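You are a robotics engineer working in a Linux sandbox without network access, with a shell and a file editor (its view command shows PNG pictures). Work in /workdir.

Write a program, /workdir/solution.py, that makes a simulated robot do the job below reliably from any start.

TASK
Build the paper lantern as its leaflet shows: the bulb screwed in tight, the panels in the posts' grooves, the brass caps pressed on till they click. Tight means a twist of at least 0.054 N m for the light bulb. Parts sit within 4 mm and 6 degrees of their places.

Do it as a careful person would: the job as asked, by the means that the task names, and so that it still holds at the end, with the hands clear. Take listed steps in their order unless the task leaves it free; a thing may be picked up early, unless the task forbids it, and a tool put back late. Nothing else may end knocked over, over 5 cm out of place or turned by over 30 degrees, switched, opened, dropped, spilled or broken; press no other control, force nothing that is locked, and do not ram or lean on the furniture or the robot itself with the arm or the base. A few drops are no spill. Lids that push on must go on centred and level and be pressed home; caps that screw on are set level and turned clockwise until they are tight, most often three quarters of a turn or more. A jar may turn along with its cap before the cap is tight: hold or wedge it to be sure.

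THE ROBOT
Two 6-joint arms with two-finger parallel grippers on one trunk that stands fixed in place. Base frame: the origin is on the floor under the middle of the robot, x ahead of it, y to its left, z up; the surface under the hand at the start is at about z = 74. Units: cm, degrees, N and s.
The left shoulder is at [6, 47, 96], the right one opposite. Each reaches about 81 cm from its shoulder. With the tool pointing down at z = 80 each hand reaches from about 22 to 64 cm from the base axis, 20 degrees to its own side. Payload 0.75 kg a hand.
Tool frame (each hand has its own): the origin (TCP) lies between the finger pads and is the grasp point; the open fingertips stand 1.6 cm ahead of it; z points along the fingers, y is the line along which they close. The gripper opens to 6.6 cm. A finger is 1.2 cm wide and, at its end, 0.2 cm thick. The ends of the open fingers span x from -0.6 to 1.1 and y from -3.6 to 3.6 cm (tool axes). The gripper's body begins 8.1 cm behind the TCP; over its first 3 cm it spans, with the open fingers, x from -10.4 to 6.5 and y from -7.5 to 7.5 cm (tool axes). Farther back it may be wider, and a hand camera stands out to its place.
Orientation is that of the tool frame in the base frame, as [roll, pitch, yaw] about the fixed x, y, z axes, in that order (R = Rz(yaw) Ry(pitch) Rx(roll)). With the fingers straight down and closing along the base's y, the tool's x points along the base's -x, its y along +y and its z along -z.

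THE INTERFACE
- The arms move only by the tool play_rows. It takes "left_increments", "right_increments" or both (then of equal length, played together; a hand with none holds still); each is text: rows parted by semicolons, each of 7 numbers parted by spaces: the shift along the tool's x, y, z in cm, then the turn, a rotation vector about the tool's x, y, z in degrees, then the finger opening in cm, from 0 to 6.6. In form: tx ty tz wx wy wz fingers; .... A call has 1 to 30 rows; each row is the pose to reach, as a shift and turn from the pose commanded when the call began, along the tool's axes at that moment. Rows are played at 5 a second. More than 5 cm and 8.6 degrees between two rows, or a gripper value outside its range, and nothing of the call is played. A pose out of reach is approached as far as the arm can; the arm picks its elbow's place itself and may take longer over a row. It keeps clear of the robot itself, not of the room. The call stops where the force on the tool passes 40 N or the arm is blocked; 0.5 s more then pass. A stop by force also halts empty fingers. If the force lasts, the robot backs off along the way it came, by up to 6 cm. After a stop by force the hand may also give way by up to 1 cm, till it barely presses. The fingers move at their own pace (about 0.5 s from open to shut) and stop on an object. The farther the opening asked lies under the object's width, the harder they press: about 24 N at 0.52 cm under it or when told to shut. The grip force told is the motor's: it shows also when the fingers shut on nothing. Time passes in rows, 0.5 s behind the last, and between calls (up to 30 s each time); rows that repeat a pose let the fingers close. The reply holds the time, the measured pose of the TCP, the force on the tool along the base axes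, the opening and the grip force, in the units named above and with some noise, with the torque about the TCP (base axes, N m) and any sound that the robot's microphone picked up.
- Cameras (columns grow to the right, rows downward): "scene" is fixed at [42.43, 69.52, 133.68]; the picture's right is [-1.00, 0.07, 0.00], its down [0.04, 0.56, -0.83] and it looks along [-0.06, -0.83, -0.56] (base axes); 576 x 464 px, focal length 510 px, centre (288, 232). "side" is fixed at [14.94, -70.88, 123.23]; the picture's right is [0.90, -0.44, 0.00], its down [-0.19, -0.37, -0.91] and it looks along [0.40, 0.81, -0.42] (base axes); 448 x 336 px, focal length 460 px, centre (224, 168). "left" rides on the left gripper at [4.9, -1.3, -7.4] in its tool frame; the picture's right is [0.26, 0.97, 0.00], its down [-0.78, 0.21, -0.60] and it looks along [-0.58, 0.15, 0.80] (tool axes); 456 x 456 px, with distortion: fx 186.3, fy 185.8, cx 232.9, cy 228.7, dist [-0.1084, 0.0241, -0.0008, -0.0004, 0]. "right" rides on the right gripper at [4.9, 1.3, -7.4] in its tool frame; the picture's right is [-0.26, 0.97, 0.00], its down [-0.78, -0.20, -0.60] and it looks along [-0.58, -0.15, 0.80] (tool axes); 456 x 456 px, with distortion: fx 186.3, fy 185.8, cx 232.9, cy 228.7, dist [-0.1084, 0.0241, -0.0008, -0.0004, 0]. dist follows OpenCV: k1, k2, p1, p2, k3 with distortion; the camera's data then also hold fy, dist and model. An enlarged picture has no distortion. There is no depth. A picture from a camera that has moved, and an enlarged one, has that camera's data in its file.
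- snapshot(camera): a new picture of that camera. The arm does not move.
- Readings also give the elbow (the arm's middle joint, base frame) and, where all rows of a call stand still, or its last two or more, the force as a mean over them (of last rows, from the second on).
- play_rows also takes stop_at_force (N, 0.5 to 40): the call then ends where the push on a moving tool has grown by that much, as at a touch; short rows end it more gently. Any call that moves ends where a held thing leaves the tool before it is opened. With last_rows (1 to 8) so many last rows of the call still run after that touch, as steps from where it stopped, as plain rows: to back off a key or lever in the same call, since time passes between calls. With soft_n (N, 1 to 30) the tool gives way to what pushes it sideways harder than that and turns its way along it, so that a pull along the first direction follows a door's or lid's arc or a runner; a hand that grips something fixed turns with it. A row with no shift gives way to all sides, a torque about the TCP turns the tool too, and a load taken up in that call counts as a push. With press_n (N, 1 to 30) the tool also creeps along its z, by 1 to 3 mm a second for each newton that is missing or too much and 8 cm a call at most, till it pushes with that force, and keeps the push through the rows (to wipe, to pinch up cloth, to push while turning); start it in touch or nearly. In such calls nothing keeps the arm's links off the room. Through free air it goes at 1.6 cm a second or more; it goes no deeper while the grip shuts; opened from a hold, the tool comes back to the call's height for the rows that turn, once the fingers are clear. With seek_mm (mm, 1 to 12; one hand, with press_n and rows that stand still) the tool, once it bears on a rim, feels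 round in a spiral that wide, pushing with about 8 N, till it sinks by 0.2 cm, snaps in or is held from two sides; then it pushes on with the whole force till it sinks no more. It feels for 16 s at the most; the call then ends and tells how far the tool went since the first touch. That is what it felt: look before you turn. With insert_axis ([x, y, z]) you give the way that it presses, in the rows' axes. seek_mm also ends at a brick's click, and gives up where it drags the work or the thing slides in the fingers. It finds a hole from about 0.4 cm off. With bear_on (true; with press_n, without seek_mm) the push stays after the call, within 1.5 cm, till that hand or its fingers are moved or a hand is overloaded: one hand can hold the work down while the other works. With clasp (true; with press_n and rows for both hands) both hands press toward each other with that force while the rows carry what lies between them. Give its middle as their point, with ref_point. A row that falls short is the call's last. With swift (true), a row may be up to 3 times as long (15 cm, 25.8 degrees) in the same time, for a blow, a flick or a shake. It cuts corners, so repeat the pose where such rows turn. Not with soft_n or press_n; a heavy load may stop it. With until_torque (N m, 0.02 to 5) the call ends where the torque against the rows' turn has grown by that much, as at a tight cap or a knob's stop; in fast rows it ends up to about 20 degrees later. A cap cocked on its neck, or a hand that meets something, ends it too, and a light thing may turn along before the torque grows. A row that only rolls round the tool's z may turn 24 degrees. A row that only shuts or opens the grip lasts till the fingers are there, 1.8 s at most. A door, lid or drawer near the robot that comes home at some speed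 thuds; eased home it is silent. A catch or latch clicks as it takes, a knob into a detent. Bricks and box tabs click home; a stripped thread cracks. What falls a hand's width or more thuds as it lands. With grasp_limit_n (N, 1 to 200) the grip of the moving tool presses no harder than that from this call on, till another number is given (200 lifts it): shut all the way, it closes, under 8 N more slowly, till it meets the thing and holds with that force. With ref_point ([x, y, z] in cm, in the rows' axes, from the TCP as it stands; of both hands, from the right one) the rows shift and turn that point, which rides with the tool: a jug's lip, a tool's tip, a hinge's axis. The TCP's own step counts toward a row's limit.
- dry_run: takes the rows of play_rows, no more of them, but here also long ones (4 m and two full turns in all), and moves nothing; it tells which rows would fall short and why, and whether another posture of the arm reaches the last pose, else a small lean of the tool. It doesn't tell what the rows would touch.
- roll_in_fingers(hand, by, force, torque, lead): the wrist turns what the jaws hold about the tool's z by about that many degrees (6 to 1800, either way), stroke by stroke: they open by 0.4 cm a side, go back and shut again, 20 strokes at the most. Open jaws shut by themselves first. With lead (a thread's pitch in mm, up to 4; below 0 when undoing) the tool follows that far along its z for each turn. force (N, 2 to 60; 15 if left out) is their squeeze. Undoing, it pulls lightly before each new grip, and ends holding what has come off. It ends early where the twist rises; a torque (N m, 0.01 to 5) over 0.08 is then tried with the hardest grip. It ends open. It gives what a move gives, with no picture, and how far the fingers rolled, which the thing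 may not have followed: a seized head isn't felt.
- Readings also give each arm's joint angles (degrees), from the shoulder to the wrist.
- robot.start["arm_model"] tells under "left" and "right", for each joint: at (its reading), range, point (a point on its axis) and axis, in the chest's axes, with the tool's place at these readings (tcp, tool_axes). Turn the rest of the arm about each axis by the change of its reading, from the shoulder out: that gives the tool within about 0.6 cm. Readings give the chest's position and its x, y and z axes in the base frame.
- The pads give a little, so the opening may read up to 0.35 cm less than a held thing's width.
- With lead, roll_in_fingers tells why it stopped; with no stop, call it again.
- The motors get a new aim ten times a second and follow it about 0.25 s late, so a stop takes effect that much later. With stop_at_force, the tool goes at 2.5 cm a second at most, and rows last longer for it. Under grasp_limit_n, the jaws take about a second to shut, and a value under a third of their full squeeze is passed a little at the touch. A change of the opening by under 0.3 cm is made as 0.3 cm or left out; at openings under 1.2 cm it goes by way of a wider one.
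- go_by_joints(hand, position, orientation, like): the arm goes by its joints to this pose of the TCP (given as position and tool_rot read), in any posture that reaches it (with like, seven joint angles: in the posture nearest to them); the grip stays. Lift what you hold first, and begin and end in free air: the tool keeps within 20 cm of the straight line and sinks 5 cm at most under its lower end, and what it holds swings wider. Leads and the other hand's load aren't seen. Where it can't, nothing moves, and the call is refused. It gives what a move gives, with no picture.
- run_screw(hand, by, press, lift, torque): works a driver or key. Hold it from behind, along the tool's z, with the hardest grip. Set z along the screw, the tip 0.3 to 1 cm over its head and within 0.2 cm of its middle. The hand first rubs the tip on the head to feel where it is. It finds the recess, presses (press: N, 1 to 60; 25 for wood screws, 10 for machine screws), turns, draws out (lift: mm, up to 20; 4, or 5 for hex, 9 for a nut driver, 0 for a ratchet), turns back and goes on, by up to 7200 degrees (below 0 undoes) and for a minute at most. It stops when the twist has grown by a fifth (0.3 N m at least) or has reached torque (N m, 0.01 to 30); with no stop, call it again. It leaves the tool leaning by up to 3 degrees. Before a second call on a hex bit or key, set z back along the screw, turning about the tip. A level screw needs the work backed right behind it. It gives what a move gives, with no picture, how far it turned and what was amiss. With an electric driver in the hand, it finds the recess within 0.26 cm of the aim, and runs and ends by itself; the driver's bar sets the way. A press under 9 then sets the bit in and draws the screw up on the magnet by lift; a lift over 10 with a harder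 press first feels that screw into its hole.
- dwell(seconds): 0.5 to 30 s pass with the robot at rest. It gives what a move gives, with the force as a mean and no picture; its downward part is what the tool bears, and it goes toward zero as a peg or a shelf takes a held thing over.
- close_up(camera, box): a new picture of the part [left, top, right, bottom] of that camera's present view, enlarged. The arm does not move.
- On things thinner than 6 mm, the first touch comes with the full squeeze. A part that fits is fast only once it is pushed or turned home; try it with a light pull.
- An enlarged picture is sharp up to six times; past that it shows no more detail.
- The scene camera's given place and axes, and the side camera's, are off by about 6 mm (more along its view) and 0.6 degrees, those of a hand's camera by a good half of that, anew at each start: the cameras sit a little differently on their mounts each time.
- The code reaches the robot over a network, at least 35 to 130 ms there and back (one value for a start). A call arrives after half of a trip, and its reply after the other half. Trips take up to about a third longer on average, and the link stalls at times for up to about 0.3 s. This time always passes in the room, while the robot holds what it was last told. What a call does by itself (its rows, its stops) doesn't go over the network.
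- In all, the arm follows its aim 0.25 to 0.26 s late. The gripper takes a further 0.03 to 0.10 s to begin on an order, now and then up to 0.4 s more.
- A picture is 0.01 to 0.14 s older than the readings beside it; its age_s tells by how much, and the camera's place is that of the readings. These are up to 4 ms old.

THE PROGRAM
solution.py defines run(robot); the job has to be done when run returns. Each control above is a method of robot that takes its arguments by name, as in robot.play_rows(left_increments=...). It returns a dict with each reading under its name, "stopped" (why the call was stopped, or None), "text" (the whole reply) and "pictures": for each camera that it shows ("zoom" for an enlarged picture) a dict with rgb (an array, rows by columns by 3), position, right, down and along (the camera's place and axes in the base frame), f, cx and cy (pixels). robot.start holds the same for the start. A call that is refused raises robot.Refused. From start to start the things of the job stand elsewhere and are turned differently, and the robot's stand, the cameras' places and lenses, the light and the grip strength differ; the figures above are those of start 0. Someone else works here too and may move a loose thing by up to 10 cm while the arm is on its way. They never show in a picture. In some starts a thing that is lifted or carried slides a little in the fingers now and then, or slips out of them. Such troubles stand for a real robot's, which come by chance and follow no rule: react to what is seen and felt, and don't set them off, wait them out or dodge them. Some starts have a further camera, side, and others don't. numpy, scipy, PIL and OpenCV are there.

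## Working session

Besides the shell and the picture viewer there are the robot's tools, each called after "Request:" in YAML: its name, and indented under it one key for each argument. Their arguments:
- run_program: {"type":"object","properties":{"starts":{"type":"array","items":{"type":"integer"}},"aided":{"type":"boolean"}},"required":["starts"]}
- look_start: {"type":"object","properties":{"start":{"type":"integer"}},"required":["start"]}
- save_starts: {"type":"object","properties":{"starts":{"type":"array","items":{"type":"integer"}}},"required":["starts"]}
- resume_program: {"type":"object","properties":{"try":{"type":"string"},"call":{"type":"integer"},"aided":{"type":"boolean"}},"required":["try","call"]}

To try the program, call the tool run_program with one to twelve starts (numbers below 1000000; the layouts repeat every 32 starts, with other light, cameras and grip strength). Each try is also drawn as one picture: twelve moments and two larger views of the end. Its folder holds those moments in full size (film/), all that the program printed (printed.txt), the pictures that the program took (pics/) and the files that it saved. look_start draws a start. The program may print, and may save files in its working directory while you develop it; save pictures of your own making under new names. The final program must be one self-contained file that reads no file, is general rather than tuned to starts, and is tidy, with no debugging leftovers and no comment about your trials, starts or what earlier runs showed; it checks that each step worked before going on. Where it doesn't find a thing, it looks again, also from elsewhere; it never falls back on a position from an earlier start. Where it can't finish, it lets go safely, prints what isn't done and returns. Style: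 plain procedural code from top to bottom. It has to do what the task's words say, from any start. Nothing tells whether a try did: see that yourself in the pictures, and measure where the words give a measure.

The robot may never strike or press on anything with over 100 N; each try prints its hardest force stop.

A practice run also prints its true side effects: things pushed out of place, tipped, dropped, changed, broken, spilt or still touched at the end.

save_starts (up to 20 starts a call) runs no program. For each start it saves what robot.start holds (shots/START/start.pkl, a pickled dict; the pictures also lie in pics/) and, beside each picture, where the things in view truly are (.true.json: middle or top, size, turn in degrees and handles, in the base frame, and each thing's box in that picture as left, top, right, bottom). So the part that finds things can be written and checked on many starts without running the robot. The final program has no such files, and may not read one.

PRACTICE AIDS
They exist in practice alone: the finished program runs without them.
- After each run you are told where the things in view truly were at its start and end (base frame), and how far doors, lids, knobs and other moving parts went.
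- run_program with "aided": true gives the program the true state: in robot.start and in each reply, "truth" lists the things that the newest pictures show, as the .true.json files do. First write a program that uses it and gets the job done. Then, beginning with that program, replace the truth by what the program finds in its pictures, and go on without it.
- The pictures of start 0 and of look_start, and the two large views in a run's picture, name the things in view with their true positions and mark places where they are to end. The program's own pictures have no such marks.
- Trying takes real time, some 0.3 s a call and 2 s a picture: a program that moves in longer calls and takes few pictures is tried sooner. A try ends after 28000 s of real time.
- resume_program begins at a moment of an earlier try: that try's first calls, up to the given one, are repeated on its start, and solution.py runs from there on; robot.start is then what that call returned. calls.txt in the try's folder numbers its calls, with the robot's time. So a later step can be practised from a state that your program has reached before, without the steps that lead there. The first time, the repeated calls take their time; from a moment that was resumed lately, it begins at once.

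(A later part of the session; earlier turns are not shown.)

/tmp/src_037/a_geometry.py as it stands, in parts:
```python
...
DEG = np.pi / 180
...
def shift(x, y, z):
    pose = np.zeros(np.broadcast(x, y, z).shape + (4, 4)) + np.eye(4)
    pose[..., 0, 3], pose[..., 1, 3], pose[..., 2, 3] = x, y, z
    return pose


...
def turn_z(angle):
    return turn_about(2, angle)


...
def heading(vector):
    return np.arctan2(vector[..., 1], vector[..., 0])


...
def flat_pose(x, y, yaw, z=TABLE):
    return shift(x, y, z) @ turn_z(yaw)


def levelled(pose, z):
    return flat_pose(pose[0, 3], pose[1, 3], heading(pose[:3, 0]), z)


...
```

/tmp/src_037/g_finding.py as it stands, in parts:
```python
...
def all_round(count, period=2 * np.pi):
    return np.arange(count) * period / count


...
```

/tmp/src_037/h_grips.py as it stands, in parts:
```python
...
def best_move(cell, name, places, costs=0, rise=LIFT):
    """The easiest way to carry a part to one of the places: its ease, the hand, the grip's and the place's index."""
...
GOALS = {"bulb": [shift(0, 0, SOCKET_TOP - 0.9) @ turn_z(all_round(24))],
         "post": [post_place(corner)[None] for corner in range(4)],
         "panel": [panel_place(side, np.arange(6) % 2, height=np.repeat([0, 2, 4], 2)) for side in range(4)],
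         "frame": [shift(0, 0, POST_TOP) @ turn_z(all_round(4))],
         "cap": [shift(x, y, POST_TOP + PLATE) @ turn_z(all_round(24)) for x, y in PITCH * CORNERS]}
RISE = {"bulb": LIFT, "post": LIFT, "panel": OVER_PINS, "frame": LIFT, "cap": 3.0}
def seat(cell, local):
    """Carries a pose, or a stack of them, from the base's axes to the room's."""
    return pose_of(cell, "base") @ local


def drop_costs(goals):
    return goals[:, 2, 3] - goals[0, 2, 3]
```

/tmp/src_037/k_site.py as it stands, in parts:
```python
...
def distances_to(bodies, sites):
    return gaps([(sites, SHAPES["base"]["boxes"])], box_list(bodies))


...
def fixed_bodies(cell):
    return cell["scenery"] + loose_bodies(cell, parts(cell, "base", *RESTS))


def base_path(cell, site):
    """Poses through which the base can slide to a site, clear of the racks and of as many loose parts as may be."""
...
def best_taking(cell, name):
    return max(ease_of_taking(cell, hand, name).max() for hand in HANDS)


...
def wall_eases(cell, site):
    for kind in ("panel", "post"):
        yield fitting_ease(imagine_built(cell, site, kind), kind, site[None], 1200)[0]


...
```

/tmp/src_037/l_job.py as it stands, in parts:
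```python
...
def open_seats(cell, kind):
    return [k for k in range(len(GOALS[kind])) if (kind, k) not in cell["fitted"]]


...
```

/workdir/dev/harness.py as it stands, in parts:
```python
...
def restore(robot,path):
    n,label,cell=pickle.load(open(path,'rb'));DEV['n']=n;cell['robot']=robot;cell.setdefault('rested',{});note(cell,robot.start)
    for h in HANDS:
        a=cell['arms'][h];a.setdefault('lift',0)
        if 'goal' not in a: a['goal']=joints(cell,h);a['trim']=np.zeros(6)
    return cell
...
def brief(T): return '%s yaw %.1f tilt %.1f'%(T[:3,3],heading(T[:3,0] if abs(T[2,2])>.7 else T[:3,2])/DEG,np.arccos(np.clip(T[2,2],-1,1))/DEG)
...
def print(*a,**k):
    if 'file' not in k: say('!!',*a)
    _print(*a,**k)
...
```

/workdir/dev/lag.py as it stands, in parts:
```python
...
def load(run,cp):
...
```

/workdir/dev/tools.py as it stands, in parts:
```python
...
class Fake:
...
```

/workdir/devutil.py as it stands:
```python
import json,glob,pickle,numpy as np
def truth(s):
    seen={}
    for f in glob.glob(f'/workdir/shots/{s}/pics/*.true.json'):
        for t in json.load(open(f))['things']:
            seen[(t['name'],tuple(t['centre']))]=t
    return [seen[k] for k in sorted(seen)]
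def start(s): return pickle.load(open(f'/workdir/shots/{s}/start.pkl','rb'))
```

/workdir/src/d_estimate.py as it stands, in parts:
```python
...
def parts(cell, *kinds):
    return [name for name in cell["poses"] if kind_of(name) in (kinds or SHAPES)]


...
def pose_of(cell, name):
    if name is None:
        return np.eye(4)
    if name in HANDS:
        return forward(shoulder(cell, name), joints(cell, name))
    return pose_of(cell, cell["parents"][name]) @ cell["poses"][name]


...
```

View /workdir/runs/044_start51/film.png

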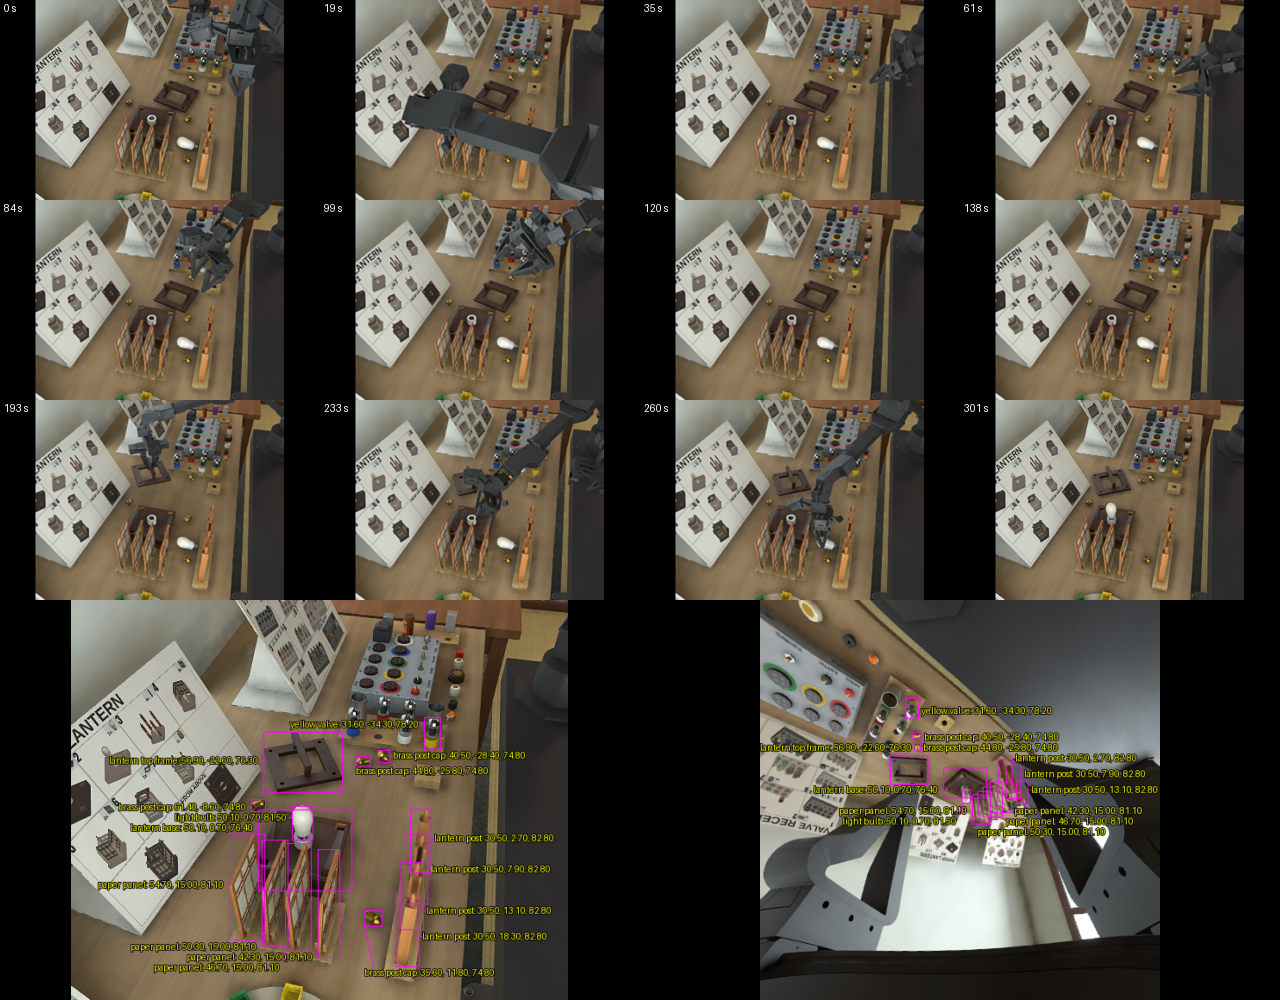

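```bash
cd /workdir && cat dev/lib.py | cut -c1-160 | head -40; ls runs/044_start50/*.pkl runs/044_start51/*.pkl runs/044_start58/*.pkl | xargs -n1 basename | tr '\n' ' '; sed -n 1,94p src/h_grips.py
```

```text
import sys,glob,pickle,time,json,os
sys.path.insert(0,'/workdir')
for _f in sorted(glob.glob('/workdir/src/*.py')): exec(compile(open(_f).read(),_f,'exec'))
exec(open('/workdir/dev/tools.py').read())
from devutil import truth,start
calls.pkl cp_0086.pkl cp_0109.pkl cp_0126.pkl cp_0200.pkl cp_0223.pkl cp_0244.pkl cp_0272.pkl cp_0296.pkl cp_0322.pkl cp_0350.pkl cp_0376.pkl calls.pkl cp_0076.pkl cp_0127.pkl cp_0148.pkl calls.pkl cp_0075.pkl cp_0126.pkl cp_0143.pkl cp_0211.pkl cp_0235.pkl cp_0260.pkl cp_0281.pkl cp_0305.pkl cp_0331.pkl cp_0363.pkl 

# ---------------------------------------------------------------- ways to hold the parts
# A grip is a pose of the tool in the part's axes. A cap that is taken askew turns as the fingers
# shut, so each grip has a second pose for when it is held. Ease is the opposite of cost.

BACK, SPARE, LIFT = 4.5, 0.9, 4.5
LAST_RESORT = 15.0
SLANT = {"bulb": 0.55, "cap": 0.12}


def grip_set(kind, grips, cost, width, squeeze=200, held=None):
    body = [(grips, np.concatenate([body_boxes(hand) for hand in HANDS]))]
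    keep = gaps(body, box_list([(np.eye(4), SHAPES[kind]["boxes"])])) > 0.7
    return {"taken": grips[keep], "held": (grips if held is None else held)[keep], "cost": cost[keep],
            "width": (width + 0 * cost)[keep], "squeeze": squeeze}


def base_grips():
    azimuth, lean = combinations(all_round(24), np.array([0, 15, 30, 45, 57]) * DEG)
    low_edge = FINGER_TIP * np.cos(lean) + 0.6 * np.sin(lean)
    grips = shift(0, 0, BASE_TOP + 0.4 + low_edge) @ tool_turn(azimuth, lean) @ shift(-0.3, 0, 0)
    grips[:, :2, 3] -= 0.5 * grips[:, :2, 2]
    return grip_set("base", grips, (lean / (35 * DEG)) ** 2, 3.15)


def post_grips():
    height, azimuth, lean = combinations([8, 9.5, 11, 12.5, 14], all_round(4), np.arange(-60, 71, 10) * DEG)
    cost = ((height - 9) / 4) ** 2 + ((np.abs(lean) - 40 * DEG) / (30 * DEG)) ** 2 + 1.0 * (lean <= 0)
    return grip_set("post", shift(0, 0, height) @ tool_turn(azimuth, lean) @ shift(-0.3, 0, 0), cost, 1.6)


def panel_grips():
    along, azimuth, lean = combinations(np.arange(-3.75, 3.8, 0.75), all_round(2), np.arange(-70, 71, 10) * DEG)
    grips = turn_z(azimuth) @ shift(along, 0, PANEL_HEIGHT - 0.3) @ tool_turn(0, lean) @ shift(-0.3, 0, 0)
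    return grip_set("panel", grips, (along / 3.5) ** 2 + (lean / (60 * DEG)) ** 2 + 0.5 * (lean < -20 * DEG), 0.5)


def frame_grips():
    azimuth, lean = combinations(all_round(2), np.arange(-30, 61, 10) * DEG)
    grips = shift(0, 0, HANDLE_TOP - 0.6) @ tool_turn(azimuth, lean) @ shift(-0.3, 0, 0)
    return grip_set("frame", grips, ((lean - 15 * DEG) / (35 * DEG)) ** 2, 1.22)


def round_grips(kind, heights, pulls, skews):
    """Grips all round a body of revolution; and, for one that lies, grips that are askew to it."""
    leans = np.arange(-130, 131, 10) * DEG
    sideways = all_round(24)[np.abs(np.sin(all_round(24))) < SLANT[kind]]
    height, azimuth, lean, skew = np.c_[combinations(heights, all_round(24), leans, [0]),
                                        combinations(heights, sideways, leans, np.array(skews) * DEG)]
    width = 2 * np.interp(height + 0.5, *SHAPES[kind]["profile"].T[::-1]) + 2 * np.abs(skew)
    grips = tool_turn(azimuth, lean) @ shift(-0.3, 0, -np.interp(height, heights, pulls))
    return shift(0, 0, height), skew, grips, width


def cap_grips():
    middle, skew, grips, width = round_grips("cap", [1.3], [0.95], np.r_[-120:-14:15, 15:121:15])
    endways = np.abs(skew) > 50 * DEG
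    return grip_set("cap", middle @ turn_x(skew) @ grips, (wrap(skew, np.pi / 2) / (20 * DEG)) ** 2 + 2 * endways,
                    np.where(endways, 2.7 + 0.4 * np.abs(np.cos(skew)), width),
                    held=middle @ turn_x(endways * np.sign(skew) * np.pi / 2) @ grips)


def bulb_grips():
    middle, skew, grips, width = round_grips("bulb", [1.0, 2.5, 3.9, 5.3], [0.9, 0.65, 0.45, 0.4], [-30, -15, 15, 30])
    cost = (skew / (15 * DEG)) ** 2 + ((middle[:, 2, 3] - 4.8) / 2.5) ** 2
    return grip_set("bulb", middle @ turn_x(skew) @ grips, cost, width, 12)


GRIPS = {"base": base_grips(), "post": post_grips(), "panel": panel_grips(), "frame": frame_grips(),
         "cap": cap_grips(), "bulb": bulb_grips()}


def clearance(cell, hand, tools, opening, fixed):
    """The room that an arm has at these tool poses. The fingertips may come right down to the table."""
    base = shoulder(cell, hand)
    bodies = arm_bodies(hand, link_poses(base, posture(base, tools)), opening)
    lowered = np.concatenate([shift(0, 0, -0.8) @ fixed[0][:1], fixed[0][1:]]), fixed[1]
    return np.minimum(gaps(bodies[:-2], fixed, 2.0) - 0.5, gaps(bodies[-2:], lowered, 1.5))


def reach_ease(cell, hand, tools, rise, least_elbow):
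    """How far from the limits of its joints an arm is at these tool poses, above them and behind them."""
    qs = posture(shoulder(cell, hand), np.array([tools, shift(0, 0, rise) @ tools, tools @ shift(0, 0, -BACK)]))
    bend = np.minimum(joint_room(qs), qs[..., 2] - least_elbow).min(0) / DEG
    lean = np.arccos(np.clip(-tools[..., 2, 2], -1, 1)) / DEG
    costs = (np.maximum(15 - bend, 0) / 8) ** 2 + (lean / 70) ** 4 + LAST_RESORT * ((bend < 1) | (lean > 78))
    return np.where((bend > -2) & (lean < 82), -costs, -np.inf)


def passing_room(cell, hand, name, tools, widths, rise, most):
    """The least room that an arm has as it comes to and leaves each of the first so many different tool poses."""
    keys = (tools.reshape(-1, 16) @ np.sin(np.arange(1, 17) ** 2) + widths).round(10)
    _, first, same_as = np.unique(keys, return_index=True, return_inverse=True)
```

```bash
cd /workdir && cat src/e_motion.py; cat dev/t_site.py
```

```text
# ---------------------------------------------------------------- keeping clear of things

FAR = 6.0
GROUND = [(np.eye(4), np.array([((20, -120, 60), (120, 120, TABLE - 0.01))])),
          (np.eye(4), np.array([((-30, -70, 70), (18.5, 70, 84))]))]


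def box_list(bodies):
    """The poses of the middles of all the bodies' boxes, and their half sizes."""
    return (np.concatenate([pose[..., None, :, :] @ shift(*boxes.mean(1).T) for pose, boxes in bodies], -3),
            np.concatenate([(boxes[:, 1] - boxes[:, 0]) / 2 for _, boxes in bodies]))


def gaps(moving, fixed, far=FAR):
    """For each of the moving bodies' stacked poses, their distance from the fixed boxes (by separating axes)."""
    (a, half_a), (b, half_b) = box_list(moving), fixed
    local = ((a[:, :, None, None, :3, 3] - b[:, None, :3, 3]) @ b[:, :3, :3])[..., 0, :]
    rough = np.linalg.norm(np.maximum(np.abs(local) - half_b, 0), axis=-1) - np.linalg.norm(half_a, axis=1)[:, None]
    n, k, m = np.nonzero(rough < far)
    own = np.swapaxes(a[n, k, :3, :3], 1, 2) @ b[m, :3, :3]
    square = np.broadcast_to(np.eye(3), own.shape)
    axes = unit(np.concatenate([square, own, np.cross(square[:, :, None], own[:, None] + 1e-7).reshape(-1, 9, 3)], 1))
    apart = (np.abs(axes @ local[n, k, m, :, None]) - np.abs(axes) @ half_b[m, :, None]
             - np.abs(axes @ np.swapaxes(own, 1, 2)) @ half_a[k, :, None])
    result = np.full(len(a), far)
    np.minimum.at(result, n, apart.max(1)[:, 0])
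    return result


def grown(bodies, margin):
    return [(pose, boxes + np.array([[-margin], [margin]])) for pose, boxes in bodies]


def holder_of(cell, name):
    while name is not None and name not in HANDS:
        name = cell["parents"][name]
    return name


def arm_at(cell, hand, q, opening=None):
    """The bodies of an arm at these joint angles, with the part that it holds."""
    arm, links = cell["arms"][hand], link_poses(shoulder(cell, hand), q)
    bodies = arm_bodies(hand, links, arm["width"] if opening is None else opening)
    return bodies + [(links[6] @ cell["poses"][name], shape_of(name)["boxes"]) for name in [arm["holds"]] if name]


def loose_bodies(cell, without=()):
    return [(pose_of(cell, name), shape_of(name)["boxes"]) for name in parts(cell)
            if name not in without and cell["parents"][name] not in without and not holder_of(cell, name)]


def room(cell, without=(), more=()):
    """The boxes of everything but the arms."""
    return box_list(GROUND + cell["scenery"] + cell["ceiling"] + loose_bodies(cell, without) + list(more))


def other_arm(cell, hand):
    return grown(arm_at(cell, OTHER[hand], joints(cell, OTHER[hand])), 2.0)


# ---------------------------------------------------------------- finding a way

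JOINT_REACH = np.array([45, 45, 35, 20, 22, 12])


def finely(way, step=1.0):
    """More postures along a way through the joints' space, so that no part of the arm goes far between two."""
    way = np.asarray(way)
    along = np.r_[0, np.cumsum(np.linalg.norm(np.diff(way, axis=0) * JOINT_REACH, axis=1) + 1e-6)]
    places = np.union1d(along, np.arange(0, along[-1], step))
    return np.stack([np.interp(places, along, joint) for joint in way.T], 1)


def straight_way(cell, hand, start, end):
    count = int(np.linalg.norm(start[:3, 3] - end[:3, 3]) / 0.7) + 3
    return posture(shoulder(cell, hand), between(start, end, np.linspace(0, 1, count)))


def find_way(cell, hand, goal, margin, fixed):
    """Postures that lead to the goal with a margin, which may be less near tight ends. None if there are none."""
    base, rng = shoulder(cell, hand), cell["random"]
    ends = np.array([joints(cell, hand), goal])
    tools = forward(base, ends)
    tight = gaps(arm_at(cell, hand, ends), fixed)

    def clear(qs):
        from_ends = np.linalg.norm((qs[:, None] - ends) * JOINT_REACH, axis=2)
        needed = np.minimum(margin, (tight - 0.15 + 0.1 * from_ends).min(1))
        return gaps(arm_at(cell, hand, qs), fixed, margin + 0.1) >= needed

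    if clear(finely(ends, 1.5)).all():
        return ends
    beside = [shift(0, 0, up) @ tools @ shift(0, 0, -back) for up in (0, 3, 7, 12, 18) for back in (0, 3, 8)][1:]
    around = (ends[0] + rng.uniform(size=(90, 1)) * (ends[1] - ends[0])
              + DEG * rng.normal((0, -18, 0, 0, 0, 0), (14, 14, 18, 20, 22, 22), (90, 6)))
    nodes = np.clip(np.concatenate([posture(base, np.concatenate(beside)), around]), *JOINT_RANGE)
    nodes = np.concatenate([ends, nodes[clear(nodes)]])
    cost = np.linalg.norm((nodes[:, None] - nodes) * JOINT_REACH, axis=2) + 4
    checked = set()
    for _ in range(500):
        before = dijkstra(cost, indices=0, return_predecessors=True)[1]
        if before[1] < 0:
            break
        route = [1]
        while route[0]:
            route.insert(0, before[route[0]])
        for a, b in zip(route, route[1:]):
            if (a, b) not in checked and not clear(finely(nodes[[a, b]], 1.5)).all():
                cost[a, b] = cost[b, a] = np.inf
                break
            checked.add((a, b))
        else:
            return nodes[route]
    return None


# ---------------------------------------------------------------- moving
# A joint trails its command: by its friction, in the direction that it last turned, and by what it
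# sags. Both grow with the lever of the hand's weight. What is left over is learned on the spot as a trim.

FRICTION = DEG * np.array([[0.11, 0.03, 0.2, 0.17, 0.22, 0.12], [0, 0.016, 0.0075, 0, 0, 0]])
SAG = DEG * np.array([[0, 0.18, 0, 0, 0, 0], [0, 0.027, 0.013, 0.06, 0.03, 0]])
STIFFNESS = np.array([43, 265, 227, 10.4, 37, 10.4]) * 100
PARKED = {"left": DEG * np.array([-55, -45, 105, 0, 100, 0]), "right": DEG * np.array([55, -45, 105, 0, 100, 0])}


def torques(links, point, force):
    return np.r_[force, np.cross(point, force)] @ joint_twists(links)


def give(cell, hand, links, force):
    """How far the joints give way when the hand exerts a force at the foot of what it holds, or at its tips."""
    held = cell["arms"][hand]["holds"]
    return torques(links, apply(links[6], cell["poses"][held][:3, 3] if held else TIPS), force) / STIFFNESS


def aim_for(cell, hand, q):
    """The command that brings an arm to a true posture."""
    arm, links = cell["arms"][hand], link_poses(shoulder(cell, hand), q)
    levers = torques(links, apply(links[6], (0, 0, -12)), Z)
    lag = arm["way"] * (FRICTION[0] + FRICTION[1] * np.abs(levers)) + SAG[0] + SAG[1] * levers
    return q - joints(cell, hand) + arm["read"] + lag + arm["trim"] + give(cell, hand, links, arm["lift"] * Z)


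def play(cell, hand, aims, opening=None, **options):
    """Sends rows that command these joint angles. Gives the robot's last reply."""
    arm = cell["arms"][hand]
    if opening is not None:
        arm["opening"] = opening
    for first in range(0, len(aims), 30):
        chunk = np.clip(aims[first:first + 30], *JOINT_ENDS)
        steps = inverse(forward(SHOULDER[hand], arm["aim"])) @ forward(SHOULDER[hand], chunk)
        rows = [np.r_[to_twist(step) / (1, 1, 1, DEG, DEG, DEG), arm["opening"]] for step in steps]
        text = "; ".join(" ".join(f"{value:.4f}" for value in row) for row in rows)
        reply = note(cell, cell["robot"].play_rows(**{hand + "_increments": text}, **options))
        arm["aim"] = chunk[-1]
        reply["stopped"] = reply["stopped"] or "out of reach" in reply["text"]
        if reply["stopped"]:
            restate_aim(cell, hand)
        if arm["holds"] and arm["width"] < 0.2:
            name, arm["holds"], arm["lift"] = arm["holds"], None, 0
            lose(cell, name)
            raise RuntimeError(f"{name} is no longer in the hand")
        if reply["stopped"]:
            break
    return reply


def restate_aim(cell, hand):
    """After the robot has moved or stopped by itself, commands the pose at which the hand is."""
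    arm = cell["arms"][hand]
    arm.update(trim=np.zeros(6), way=np.zeros(6), goal=joints(cell, hand))
    arm["aim"] = np.clip(aim_for(cell, hand, arm["goal"]), *JOINT_ENDS)
    tool = forward(SHOULDER[hand], arm["aim"])
    angles = np.insert(arm["aim"] * JOINT_SIGN[hand] / DEG, 2, 0)
    orientation = Rotation.from_matrix(tool[:3, :3]).as_euler("xyz", True)
    try:
        note(cell, cell["robot"].go_by_joints(hand=hand, position=tool[:3, 3].tolist(),
                                              orientation=orientation.tolist(), like=angles.tolist()))
    except cell["robot"].Refused:
        pass


def follow(cell, hand, way, pace=3.0, hold=0, **options):
    """Moves along a way of true postures, by about pace cm a row. Gives the robot's last reply."""
    arm = cell["arms"][hand]
    way = finely(way, 0.5)
    aims, arm["goal"] = [arm["aim"]], way[-1]
    for before, q in zip(way, way[1:]):
        arm["way"] = np.clip(arm["way"] + (q - before) / (0.05 * DEG), -1, 1)
        arm["trim"] = arm["trim"] * np.exp(-np.abs(q - before).max() / (30 * DEG))
        aims.append(aim_for(cell, hand, q))
    tools = forward(SHOULDER[hand], np.array(aims))
    steps = np.abs(np.diff(aims, axis=0)).max(1) / (2.0 * DEG)
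    for k, step in enumerate(inverse(tools[:-1]) @ tools[1:]):
        twist = to_twist(step)
        steps[k] = max(steps[k], np.linalg.norm(twist[:3]), np.linalg.norm(twist[3:]) / (1.8 * DEG)) + 1e-9
    along = np.r_[0, np.cumsum(steps)]
    count = int(along[-1] / pace) + 1
    share = np.arange(1, count + 1) / count
    places = np.r_[share - 0.5 * np.sin(2 * np.pi * share) / (2 * np.pi), np.ones(hold)] * along[-1]
    return play(cell, hand, np.stack([np.interp(places, along, joint) for joint in np.array(aims).T], 1), **options)


def go_straight(cell, hand, pose, pace=1.5, **options):
    return follow(cell, hand, straight_way(cell, hand, pose_of(cell, hand), pose), pace, **options)


def push(cell, hand, steps, pace=0.8, **options):
    """Goes on from the last goal through tool poses, each with a force that the hand exerts if it is held there."""
    qs = [posture(shoulder(cell, hand), tool) for tool, _ in steps]
    way = [q + give(cell, hand, link_poses(shoulder(cell, hand), q), force) for q, (_, force) in zip(qs, steps)]
    return follow(cell, hand, [cell["arms"][hand]["goal"]] + way, pace, **options)


def borne(cell, hand):
    """Whether something pushes the hand up harder than the joints' friction explains."""
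    return cell["arms"][hand]["force"][2] > 9


def settle(cell, hand, pose, tolerance=0.2, point=(0, 0, 0), tries=4):
    """Brings a point of the tool, in free air, to where it is with the tool at this pose."""
    arm, goal = cell["arms"][hand], posture(shoulder(cell, hand), pose)
    reply = go_straight(cell, hand, pose, 1.2)
    for _ in range(tries):
        there = np.linalg.norm(apply(pose_of(cell, hand), point) - apply(pose, point)) < tolerance
        if there or reply["stopped"] or borne(cell, hand):
            break
        miss = goal - joints(cell, hand)
        arm["trim"] = arm["trim"] + np.clip(0.5 * miss, -0.5 * DEG, 0.5 * DEG)
        reply = follow(cell, hand, [joints(cell, hand), goal], 1.5)


def set_fingers(cell, hand, opening, **options):
    return play(cell, hand, np.array([cell["arms"][hand]["aim"]] * 3), opening, **options)


def travel(cell, hand, goal, pace=3.0, **options):
    """Goes to a posture round all that is known. Tells whether the hand got there."""
    for margin in (2.5, 1.6, 1.0):
        way = find_way(cell, hand, goal, margin, room(cell, more=other_arm(cell, hand)))
        if way is not None:
            return not follow(cell, hand, way, pace * min(1, margin / 2), **options)["stopped"]
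    return False


def make_room(cell, hand, postures):
    """Parks the other arm if this one, on its way through these postures, would come near it."""
    way = finely(np.concatenate([[joints(cell, hand)], postures]), 4.0)
    if gaps(arm_at(cell, hand, way), box_list(other_arm(cell, hand))).min() < 3:
        travel(cell, OTHER[hand], PARKED[OTHER[hand]])
exec(open('/workdir/dev/lib.py').read())
_se=site_eases;L=[]
def site_eases(cell,site,stuck):
    L.append(['(%.1f,%.1f|%.0f)'%(*site[:2,3],heading(site[:3,0])/DEG)])
    for t in _se(cell,site,stuck): L[-1].append('%.1f'%t);yield t
for s in map(int,sys.argv[1:]):
    L.clear();t=time.time();cell=start_cell(Fake(start(s)));put_truth(cell,truth(s));b=choose_site(cell);key='(%.1f,%.1f|%.0f)'%(*b[:2,3],heading(b[:3,0])/DEG)
    print(s,'n',len(L),'t%.0f'%(time.time()-t),[(i,' '.join(l)) for i,l in enumerate(L) if l[0]==key],flush=True)
    if os.environ.get('V'): print('\n'.join(' '.join(l) for l in L))
```

```bash
cd /workdir && grep -n "def restore" -A12 dev/tools.py; grep -n "class Fake" -A6 dev/tools.py; cat > /tmp/a1.py <<'EOF'
exec(open('/workdir/dev/lib.py').read())
R=Fake(start(19))
for cp in ('0076','0127'):
    cell=restore(R,f'/workdir/runs/044_start51/cp_{cp}.pkl')
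    B=pose_of(cell,'base');site=flat_pose(34.58,-9.08,0,B[2,3])
    print(cp,distances_to(fixed_bodies(cell),np.array([levelled(B,B[2,3]),site])),base_path(cell,site) is None)
for cp in ('0086','0200','0296','0322','0350','0376'):
    cell=restore(R,f'/workdir/runs/044_start50/cp_{cp}.pkl')
    B=pose_of(cell,'base');print(cp,brief(B),cell['fitted'])
    if cp<'0296':
        for s in (flat_pose(42.01,-4.79,0,B[2,3]),flat_pose(42.6,-5.41,-.5*DEG,B[2,3])): print('  walls',np.round(list(wall_eases(cell,s)),1))
        continue
    for n in parts(cell,'panel'):
        if n in cell['fitted'].values(): continue
        print('  ',n,[('%.1f'%m[0],m[1][0]) for m in [best_move(cell,n,seat(cell,GOALS['panel'][k]),drop_costs(GOALS['panel'][k]),RISE['panel']) for k in open_seats(cell,'panel')]])
EOF
python3 /tmp/a1.py 2>&1 | cut -c1-260
```

```text
43:class Fake:
44-    Refused=ValueError
45-    def __init__(s,st): s.start=st
46-def loadview(run,n):
47-    c,v=pickle.load(open(glob.glob(f'/workdir/runs/{run}*/views/%04d.pkl'%n)[0],'rb'));P=np.zeros((216,216));k=len(c['doubt']);P[:k,:k]=c['doubt'];c['doubt']=P;return c,v
48-def rect(v,pose,o,ex,ey,W,H,s=40):
49-    u,w=np.meshgrid(np.arange(W*s)/s,np.arange(H*s)/s);P=np.array(o)+u[...,None]*np.array(ex)+w[...,None]*np.array(ey)
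Traceback (most recent call last):
  File "/tmp/a1.py", line 4, in <module>
    cell=restore(R,f'/workdir/runs/044_start51/cp_{cp}.pkl')
         ^^^^^^^
NameError: name 'restore' is not defined
```

```bash
cd /workdir && grep -n "def restore" -B8 -A10 dev/*.py | cut -c1-220 | head -40
```

```text
dev/harness.py-13-            if k not in('close_up','snapshot'): DEV.setdefault('calls',[]).append((DEV['n'],k,kw,{a:b for a,b in r.items() if a not in('pictures','text','truth')}))
dev/harness.py-14-            extra=[l for l in r['text'].splitlines() if not re.match(r'(stops so far|time_s|left_|right_|chest|left joints|right joints|left joints allow)',l) and l.strip() and 'joints allow' not in l]
dev/harness.py-15-            if (k not in('close_up','snapshot') and (r['stopped'] or extra)) or 'heard' in r['text']: say('   reply',k,(' | '.join(extra) or r['stopped'])[:300])
dev/harness.py-16-            return r
dev/harness.py-17-        return call
dev/harness.py-18-def bare(cell): return dict(copy_of(cell),robot=None,lenses={k:{a:b for a,b in v.items() if a in('camera','dist','focal','centre','size')} for k,v in cell['lenses'].items()})
dev/harness.py-19-def checkpoint(cell,label):
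dev/harness.py-20-    pickle.dump((DEV['n'],label,bare(cell)),open('cp_%04d.pkl'%DEV['n'],'wb'));say('CHECKPOINT',label)
dev/harness.py:21:def restore(robot,path):
dev/harness.py-22-    n,label,cell=pickle.load(open(path,'rb'));DEV['n']=n;cell['robot']=robot;cell.setdefault('rested',{});note(cell,robot.start)
dev/harness.py-23-    for h in HANDS:
dev/harness.py-24-        a=cell['arms'][h];a.setdefault('lift',0)
dev/harness.py-25-        if 'goal' not in a: a['goal']=joints(cell,h);a['trim']=np.zeros(6)
dev/harness.py-26-    return cell
dev/harness.py-27-_take_view=take_view
dev/harness.py-28-def take_view(cell,camera,points):
dev/harness.py-29-    v=_take_view(cell,camera,points);v['id']=DEV['n'];v['fits']=[]
dev/harness.py-30-    if DEV['log'] is None: say('')
dev/harness.py-31-    c=bare(cell);c['doubt']=c['doubt'].astype(np.float32) if 0 else c['doubt'][:6*len(c['slots']),:6*len(c['slots'])]
```

```bash
cd /workdir && cat >> dev/tools.py <<'EOF'
def cp(run,n):
    c=pickle.load(open('/workdir/runs/%s/cp_%04d.pkl'%(run,int(n)),'rb'))[2];c.setdefault('regripped',[]);return c
def brief(p): return '[%.2f %.2f %.2f] yaw %.1f tilt %.1f'%(*p[:3,3],heading(p[:3,0])/DEG,np.arccos(min(p[2,2],1))/DEG)
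EOF
sed -i "s#restore(R,f'/workdir/runs/044_start51/cp_{cp}.pkl')#cp('044_start51',c)#; s#restore(R,f'/workdir/runs/044_start50/cp_{cp}.pkl')#cp('044_start50',c)#; s/for cp in/for c in/; s/print(cp,/print(c,/; s/if cp</if c</" /tmp/a1.py; python3 /tmp/a1.py 2>&1 | cut -c1-200
```

```text
0076 [1.59 1.9 ] False
0127 [1.59 1.88] True
0086 [45.16 -6.71 73.98] yaw -1.7 tilt 0.1 {}
  walls [-111.9   -3.1]
  walls [-112.8   -3.1]
0200 [42.60 -5.41 74.02] yaw -0.5 tilt 0.1 {('bulb', 0): 'bulb'}
  walls [-112.2   -3.1]
  walls [-113.2   -3.2]
0296 [42.76 -5.51 73.99] yaw -0.6 tilt 0.0 {('bulb', 0): 'bulb', ('post', 0): 'post 3', ('post', 2): 'post 4', ('post', 1): 'post 1', ('post', 3): 'post 2'}
   panel 1 [('-4.1', 'l'), ('-1.5', 'l'), ('-3.1', 'r'), ('-3.7', 'r')]
   panel 2 [('-4.1', 'l'), ('-1.5', 'l'), ('-inf', 'l'), ('-7.1', 'l')]
   panel 3 [('-inf', 'l'), ('-inf', 'l'), ('-inf', 'l'), ('-inf', 'l')]
   panel 4 [('-11.2', 'l'), ('-7.9', 'l'), ('-inf', 'l'), ('-11.6', 'l')]
0322 [42.75 -5.50 74.00] yaw -0.7 tilt 0.0 {('bulb', 0): 'bulb', ('post', 0): 'post 3', ('post', 2): 'post 4', ('post', 1): 'post 1', ('post', 3): 'post 2', ('panel', 2): 'panel 1'}
   panel 2 [('-4.1', 'l'), ('-1.5', 'l'), ('-7.1', 'l')]
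   panel 3 [('-inf', 'l'), ('-inf', 'l'), ('-inf', 'l')]
   panel 4 [('-11.2', 'l'), ('-7.9', 'l'), ('-11.6', 'l')]
0350 [42.79 -5.47 73.99] yaw -0.5 tilt 0.1 {('bulb', 0): 'bulb', ('post', 0): 'post 3', ('post', 2): 'post 4', ('post', 1): 'post 1', ('post', 3): 'post 2', ('panel', 2): 'panel 1', ('panel', 0): 'pan
   panel 3 [('-inf', 'l'), ('-inf', 'l')]
   panel 4 [('-8.3', 'l'), ('-11.3', 'l')]
0376 [42.78 -5.46 73.99] yaw -0.6 tilt 0.1 {('bulb', 0): 'bulb', ('post', 0): 'post 3', ('post', 2): 'post 4', ('post', 1): 'post 1', ('post', 3): 'post 2', ('panel', 2): 'panel 1', ('panel', 0): 'pan
   panel 3 [('-inf', 'l')]
```

```bash
cd /workdir && cat > /tmp/a2.py <<'EOF'
exec(open('/workdir/dev/lib.py').read())
cell=cp('044_start50',86)
for n in parts(cell,'panel'): print(n,brief(pose_of(cell,n)),pose_of(cell,n)[:3,2].round(3),best_taking(cell,n))
for c in (76,127):
    cell=cp('044_start51',c);B=pose_of(cell,'base');site=flat_pose(34.58,-9.08,0,B[2,3]);start_=levelled(B,B[2,3])
    share=np.linspace(0,1,9);bow=1-abs(1-2*share)
    for aside in [np.zeros(3), *(3.5 * turn_z(all_round(8))[:, :3, 0])]:
        path=shift(*(np.outer(share,(site-start_)[:3,3])+np.outer(bow,aside)).T)@start_
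        print(c,aside.round(1),distances_to(fixed_bodies(cell),path).round(2))
EOF
python3 /tmp/a2.py 2>&1 | cut -c1-200; grep "panel 3" runs/044_start50/log.txt | head -8 | cut -c1-200; grep -n "def fill_racks" -A75 src/g_finding.py
```

```text
panel 1 [42.45 10.26 74.42] yaw 90.7 tilt 1.8 [-0.03 -0.    1.  ] -0.015416632929778568
panel 2 [46.48 10.25 74.43] yaw 90.8 tilt 1.7 [ 0.03 -0.    1.  ] -0.014281812634564841
panel 3 [50.50 9.91 74.48] yaw 90.6 tilt 8.7 [ 0.15 -0.    0.99] -inf
panel 4 [54.52 10.29 74.46] yaw 90.7 tilt 1.7 [ 0.03 -0.    1.  ] -2.901527455308293
76 [0. 0. 0.] [ 1.59  2.83  4.07  4.69  2.75  0.81 -0.6   0.63  1.87]
76 [3.5 0.  0. ] [1.59 2.82 4.06 5.29 6.   3.43 0.62 0.63 1.87]
76 [2.5 2.5 0. ] [1.59 2.21 2.82 3.44 4.06 2.65 0.1  0.01 1.87]
76 [0.  3.5 0. ] [ 1.59  1.95  2.32  2.68  2.72  0.79 -1.15 -0.24  1.87]
76 [-2.5  2.5  0. ] [ 1.59  2.21  2.84  2.82  0.26 -1.06 -1.84  0.01  1.87]
76 [-3.5  0.   0. ] [ 1.59  2.83  4.08  2.07 -0.75 -1.82 -0.6   0.63  1.87]
76 [-2.5 -2.5  0. ] [1.59 3.45 5.31 2.85 0.29 0.02 0.64 1.25 1.87]
76 [-0.  -3.5  0. ] [1.59 3.7  5.82 4.71 2.77 1.13 1.15 1.51 1.87]
76 [ 2.5 -2.5  0. ] [1.59 3.44 5.29 6.   5.24 2.68 0.63 1.25 1.87]
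127 [0. 0. 0.] [ 1.59  2.83  4.06  4.8   2.82  0.85 -0.57  0.65  1.88]
127 [3.5 0.  0. ] [1.59 2.82 4.05 5.28 6.   3.48 0.63 0.65 1.88]
127 [2.5 2.5 0. ] [1.59 2.21 2.82 3.43 4.04 2.7  0.11 0.03 1.88]
127 [0.  3.5 0. ] [ 1.59  1.95  2.31  2.67  2.81  0.84 -1.13 -0.22  1.88]
127 [-2.5  2.5  0. ] [ 1.59  2.21  2.83  2.94  0.34 -1.01 -1.81  0.03  1.88]
127 [-3.5  0.   0. ] [ 1.59  2.83  4.06  2.17 -0.68 -1.77 -0.57  0.65  1.88]
127 [-2.5 -2.5  0. ] [1.59 3.45 5.3  2.95 0.36 0.06 0.66 1.27 1.88]
127 [-0.  -3.5  0. ] [1.59 3.7  5.81 4.8  2.83 0.86 1.18 1.53 1.88]
127 [ 2.5 -2.5  0. ] [1.59 3.44 5.29 6.   5.31 2.71 0.66 1.27 1.88]
[62 136s]    see 62 left panel 3 q0.65 n148 s19  [-0.5  -0.03  0.06] [ 6.5  0.  -0.1]
[71 154s]    see 71 scene panel 3 q0.24 n235 s1 REJECTED [-0.01  0.07 -0.02] [ 0.5  0.  -0.3]
[73 154s]    see 73 side panel 3 q0.26 n263 s2 REJECTED [-0.02  0.07  0.02] [-0.5 -0.  -0.4]
[376 707s] !! Trouble: panel 3 is out of reach.
[378 710s] !! Trouble: panel 3 is out of reach.
[378 710s] !! Trouble: panel 3 is out of reach.
[383 710s] !! Trouble: panel 3 is out of reach.
[383 710s] !! Trouble: panel 3 is out of reach.
143:def fill_racks(cell):
144-    play_of = {"panel": doubt((0.15, 0.08, 0.03), (2, 0.15, 0.7)), "post": doubt((0.08, 0.08, 0.03), (0.5, 0.5, 2))}
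145-    for name, place in SLOTS.items():
146-        set_frame(cell, name, place, play_of[kind_of(name)], "racks")
147-    cell["unread"] = {post: np.zeros(2) for post in parts(cell, "post")}
148-
149-
150-def examine(cell, camera, name, guess, spot):
151-    """Takes a close picture of a guess, and enters the part if both its edges and its colours are there."""
152-    kind, corners = kind_of(name), corners_of_shape(shape_of(name), guess)
153-    view = take_view(cell, camera, round_about(np.r_[corners, corners + 15 * Z * (name == "racks")], 1.8))
154-    maps, probes = unexplained_colours(cell, view, kind), colour_pattern(kind)[1]
155-    steps = np.arange(-2, 2.1, 0.2) * (1.7 if name == "racks" else 1)
156-    places = grid_points(spot[0] + steps, spot[1] + steps, [TABLE])
157-    poses, scores, _ = colour_guesses(cell, view, maps, kind, places)
158-    poses, best, best_merit = poses[scores > max(0.3, scores.max(initial=0) - 0.4)], None, LEAST_MERIT[kind]
159-    for _ in range(12):
160-        if len(poses) == 0:
161-            break
162-        trial = copy_of(cell)
163-        enter_part(trial, camera, name, poses[0])
164-        quality = measure(trial, view, name, least_count=36) or 0
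165-        merit = quality + 0.5 * colour_score(trial, view, maps, probes, pose_of(trial, name))
166-        middle = corners_of(trial, name).mean(0)[None] * (1, 1, 0) + TABLE * Z
167-        if quality and merit > best_merit and free_places(trial, middle, 0.3, [name, *cell["lost"]], False)[0]:
168-            best, best_merit = trial, merit
169-        poses = poses[np.trace(poses[:, :3, :3] @ poses[0, :3, :3].T, axis1=1, axis2=2) < 1 + 2 * np.cos(20 * DEG)]
170-    if best and name == "racks":
171-        set_frame(cell, name, best["poses"][name], doubt((0.3, 0.3, 0.03), (0.1, 0.1, 1)))
172-    elif best:
173-        cell.update(best, arms=cell["arms"])
174-    return best is not None
175-
176-
177-def free_places(cell, places, radius, without, scenery=True):
178-    """Which places on the table have no known thing within a radius."""
179-    poses, halves = box_list(GROUND[1:] + cell["scenery"] * scenery + loose_bodies(cell, without))
180-    local = ((places[:, None, None] + 1.2 * Z - poses[:, None, :3, 3]) @ poses[:, :3, :3])[:, :, 0]
181-    return np.linalg.norm(np.maximum(np.abs(local) - halves, 0), axis=2).min(1) > radius
182-
183-
184-def search_view(cell, camera, missing, places):
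185-    """Looks for the missing parts in one camera's picture of these places. Gives those that are still missing."""
186-    view = take_view(cell, camera, places)
187-    missing = list(missing)
188-    for kind in dict.fromkeys(kind_of(name) for name in missing):
189-        poses, scores, spots = colour_guesses(cell, view, unexplained_colours(cell, view, kind), kind,
190-                                              places[free_places(cell, places, 0.5, missing)])
191-        left, misses = scores > 0.42, 0
192-        while left.any() and misses < 3 and kind in map(kind_of, missing):
193-            best, name = np.argmax(left), next(name for name in missing if kind_of(name) == kind)
194-            if examine(cell, camera, name, poses[best], spots[best]):
195-                missing.remove(name)
196-            else:
197-                misses += 1
198-            left &= np.linalg.norm(spots - spots[best], axis=1) > (2.4 if kind == "cap" else 5)
199-    return missing
200-
201-
202-def in_sight(cell, camera, points, name=None):
203-    """Which points, of the room or within a part, a camera sees, and not from too far."""
204-    pose = pose_of(cell, camera)
205-    seen = apply(inverse(pose), points)
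206-    lens = cell["lenses"][camera]
207-    sighted = inside_picture(lens, seen, 20) & (np.linalg.norm(seen, axis=1) < lens["focal"][0] / 3.6)
208-    for body, boxes in screens(cell, camera, name):
209-        sighted &= ~blocked(apply(inverse(body), points), apply(inverse(body), pose[:3, 3]), boxes)
210-    return sighted
211-
212-
213-def bench(cell):
214-    """The places on the table where a part of the kit may be."""
215-    if "racks" in cell["poses"]:
216-        return apply(pose_of(cell, "racks"), grid_points(np.arange(-9, 42, 0.5), np.arange(-49, 28, 0.5), [0]))
217-    return grid_points(np.arange(23, 72, 0.5), np.arange(-62, 48, 0.5), [TABLE])
218-
```

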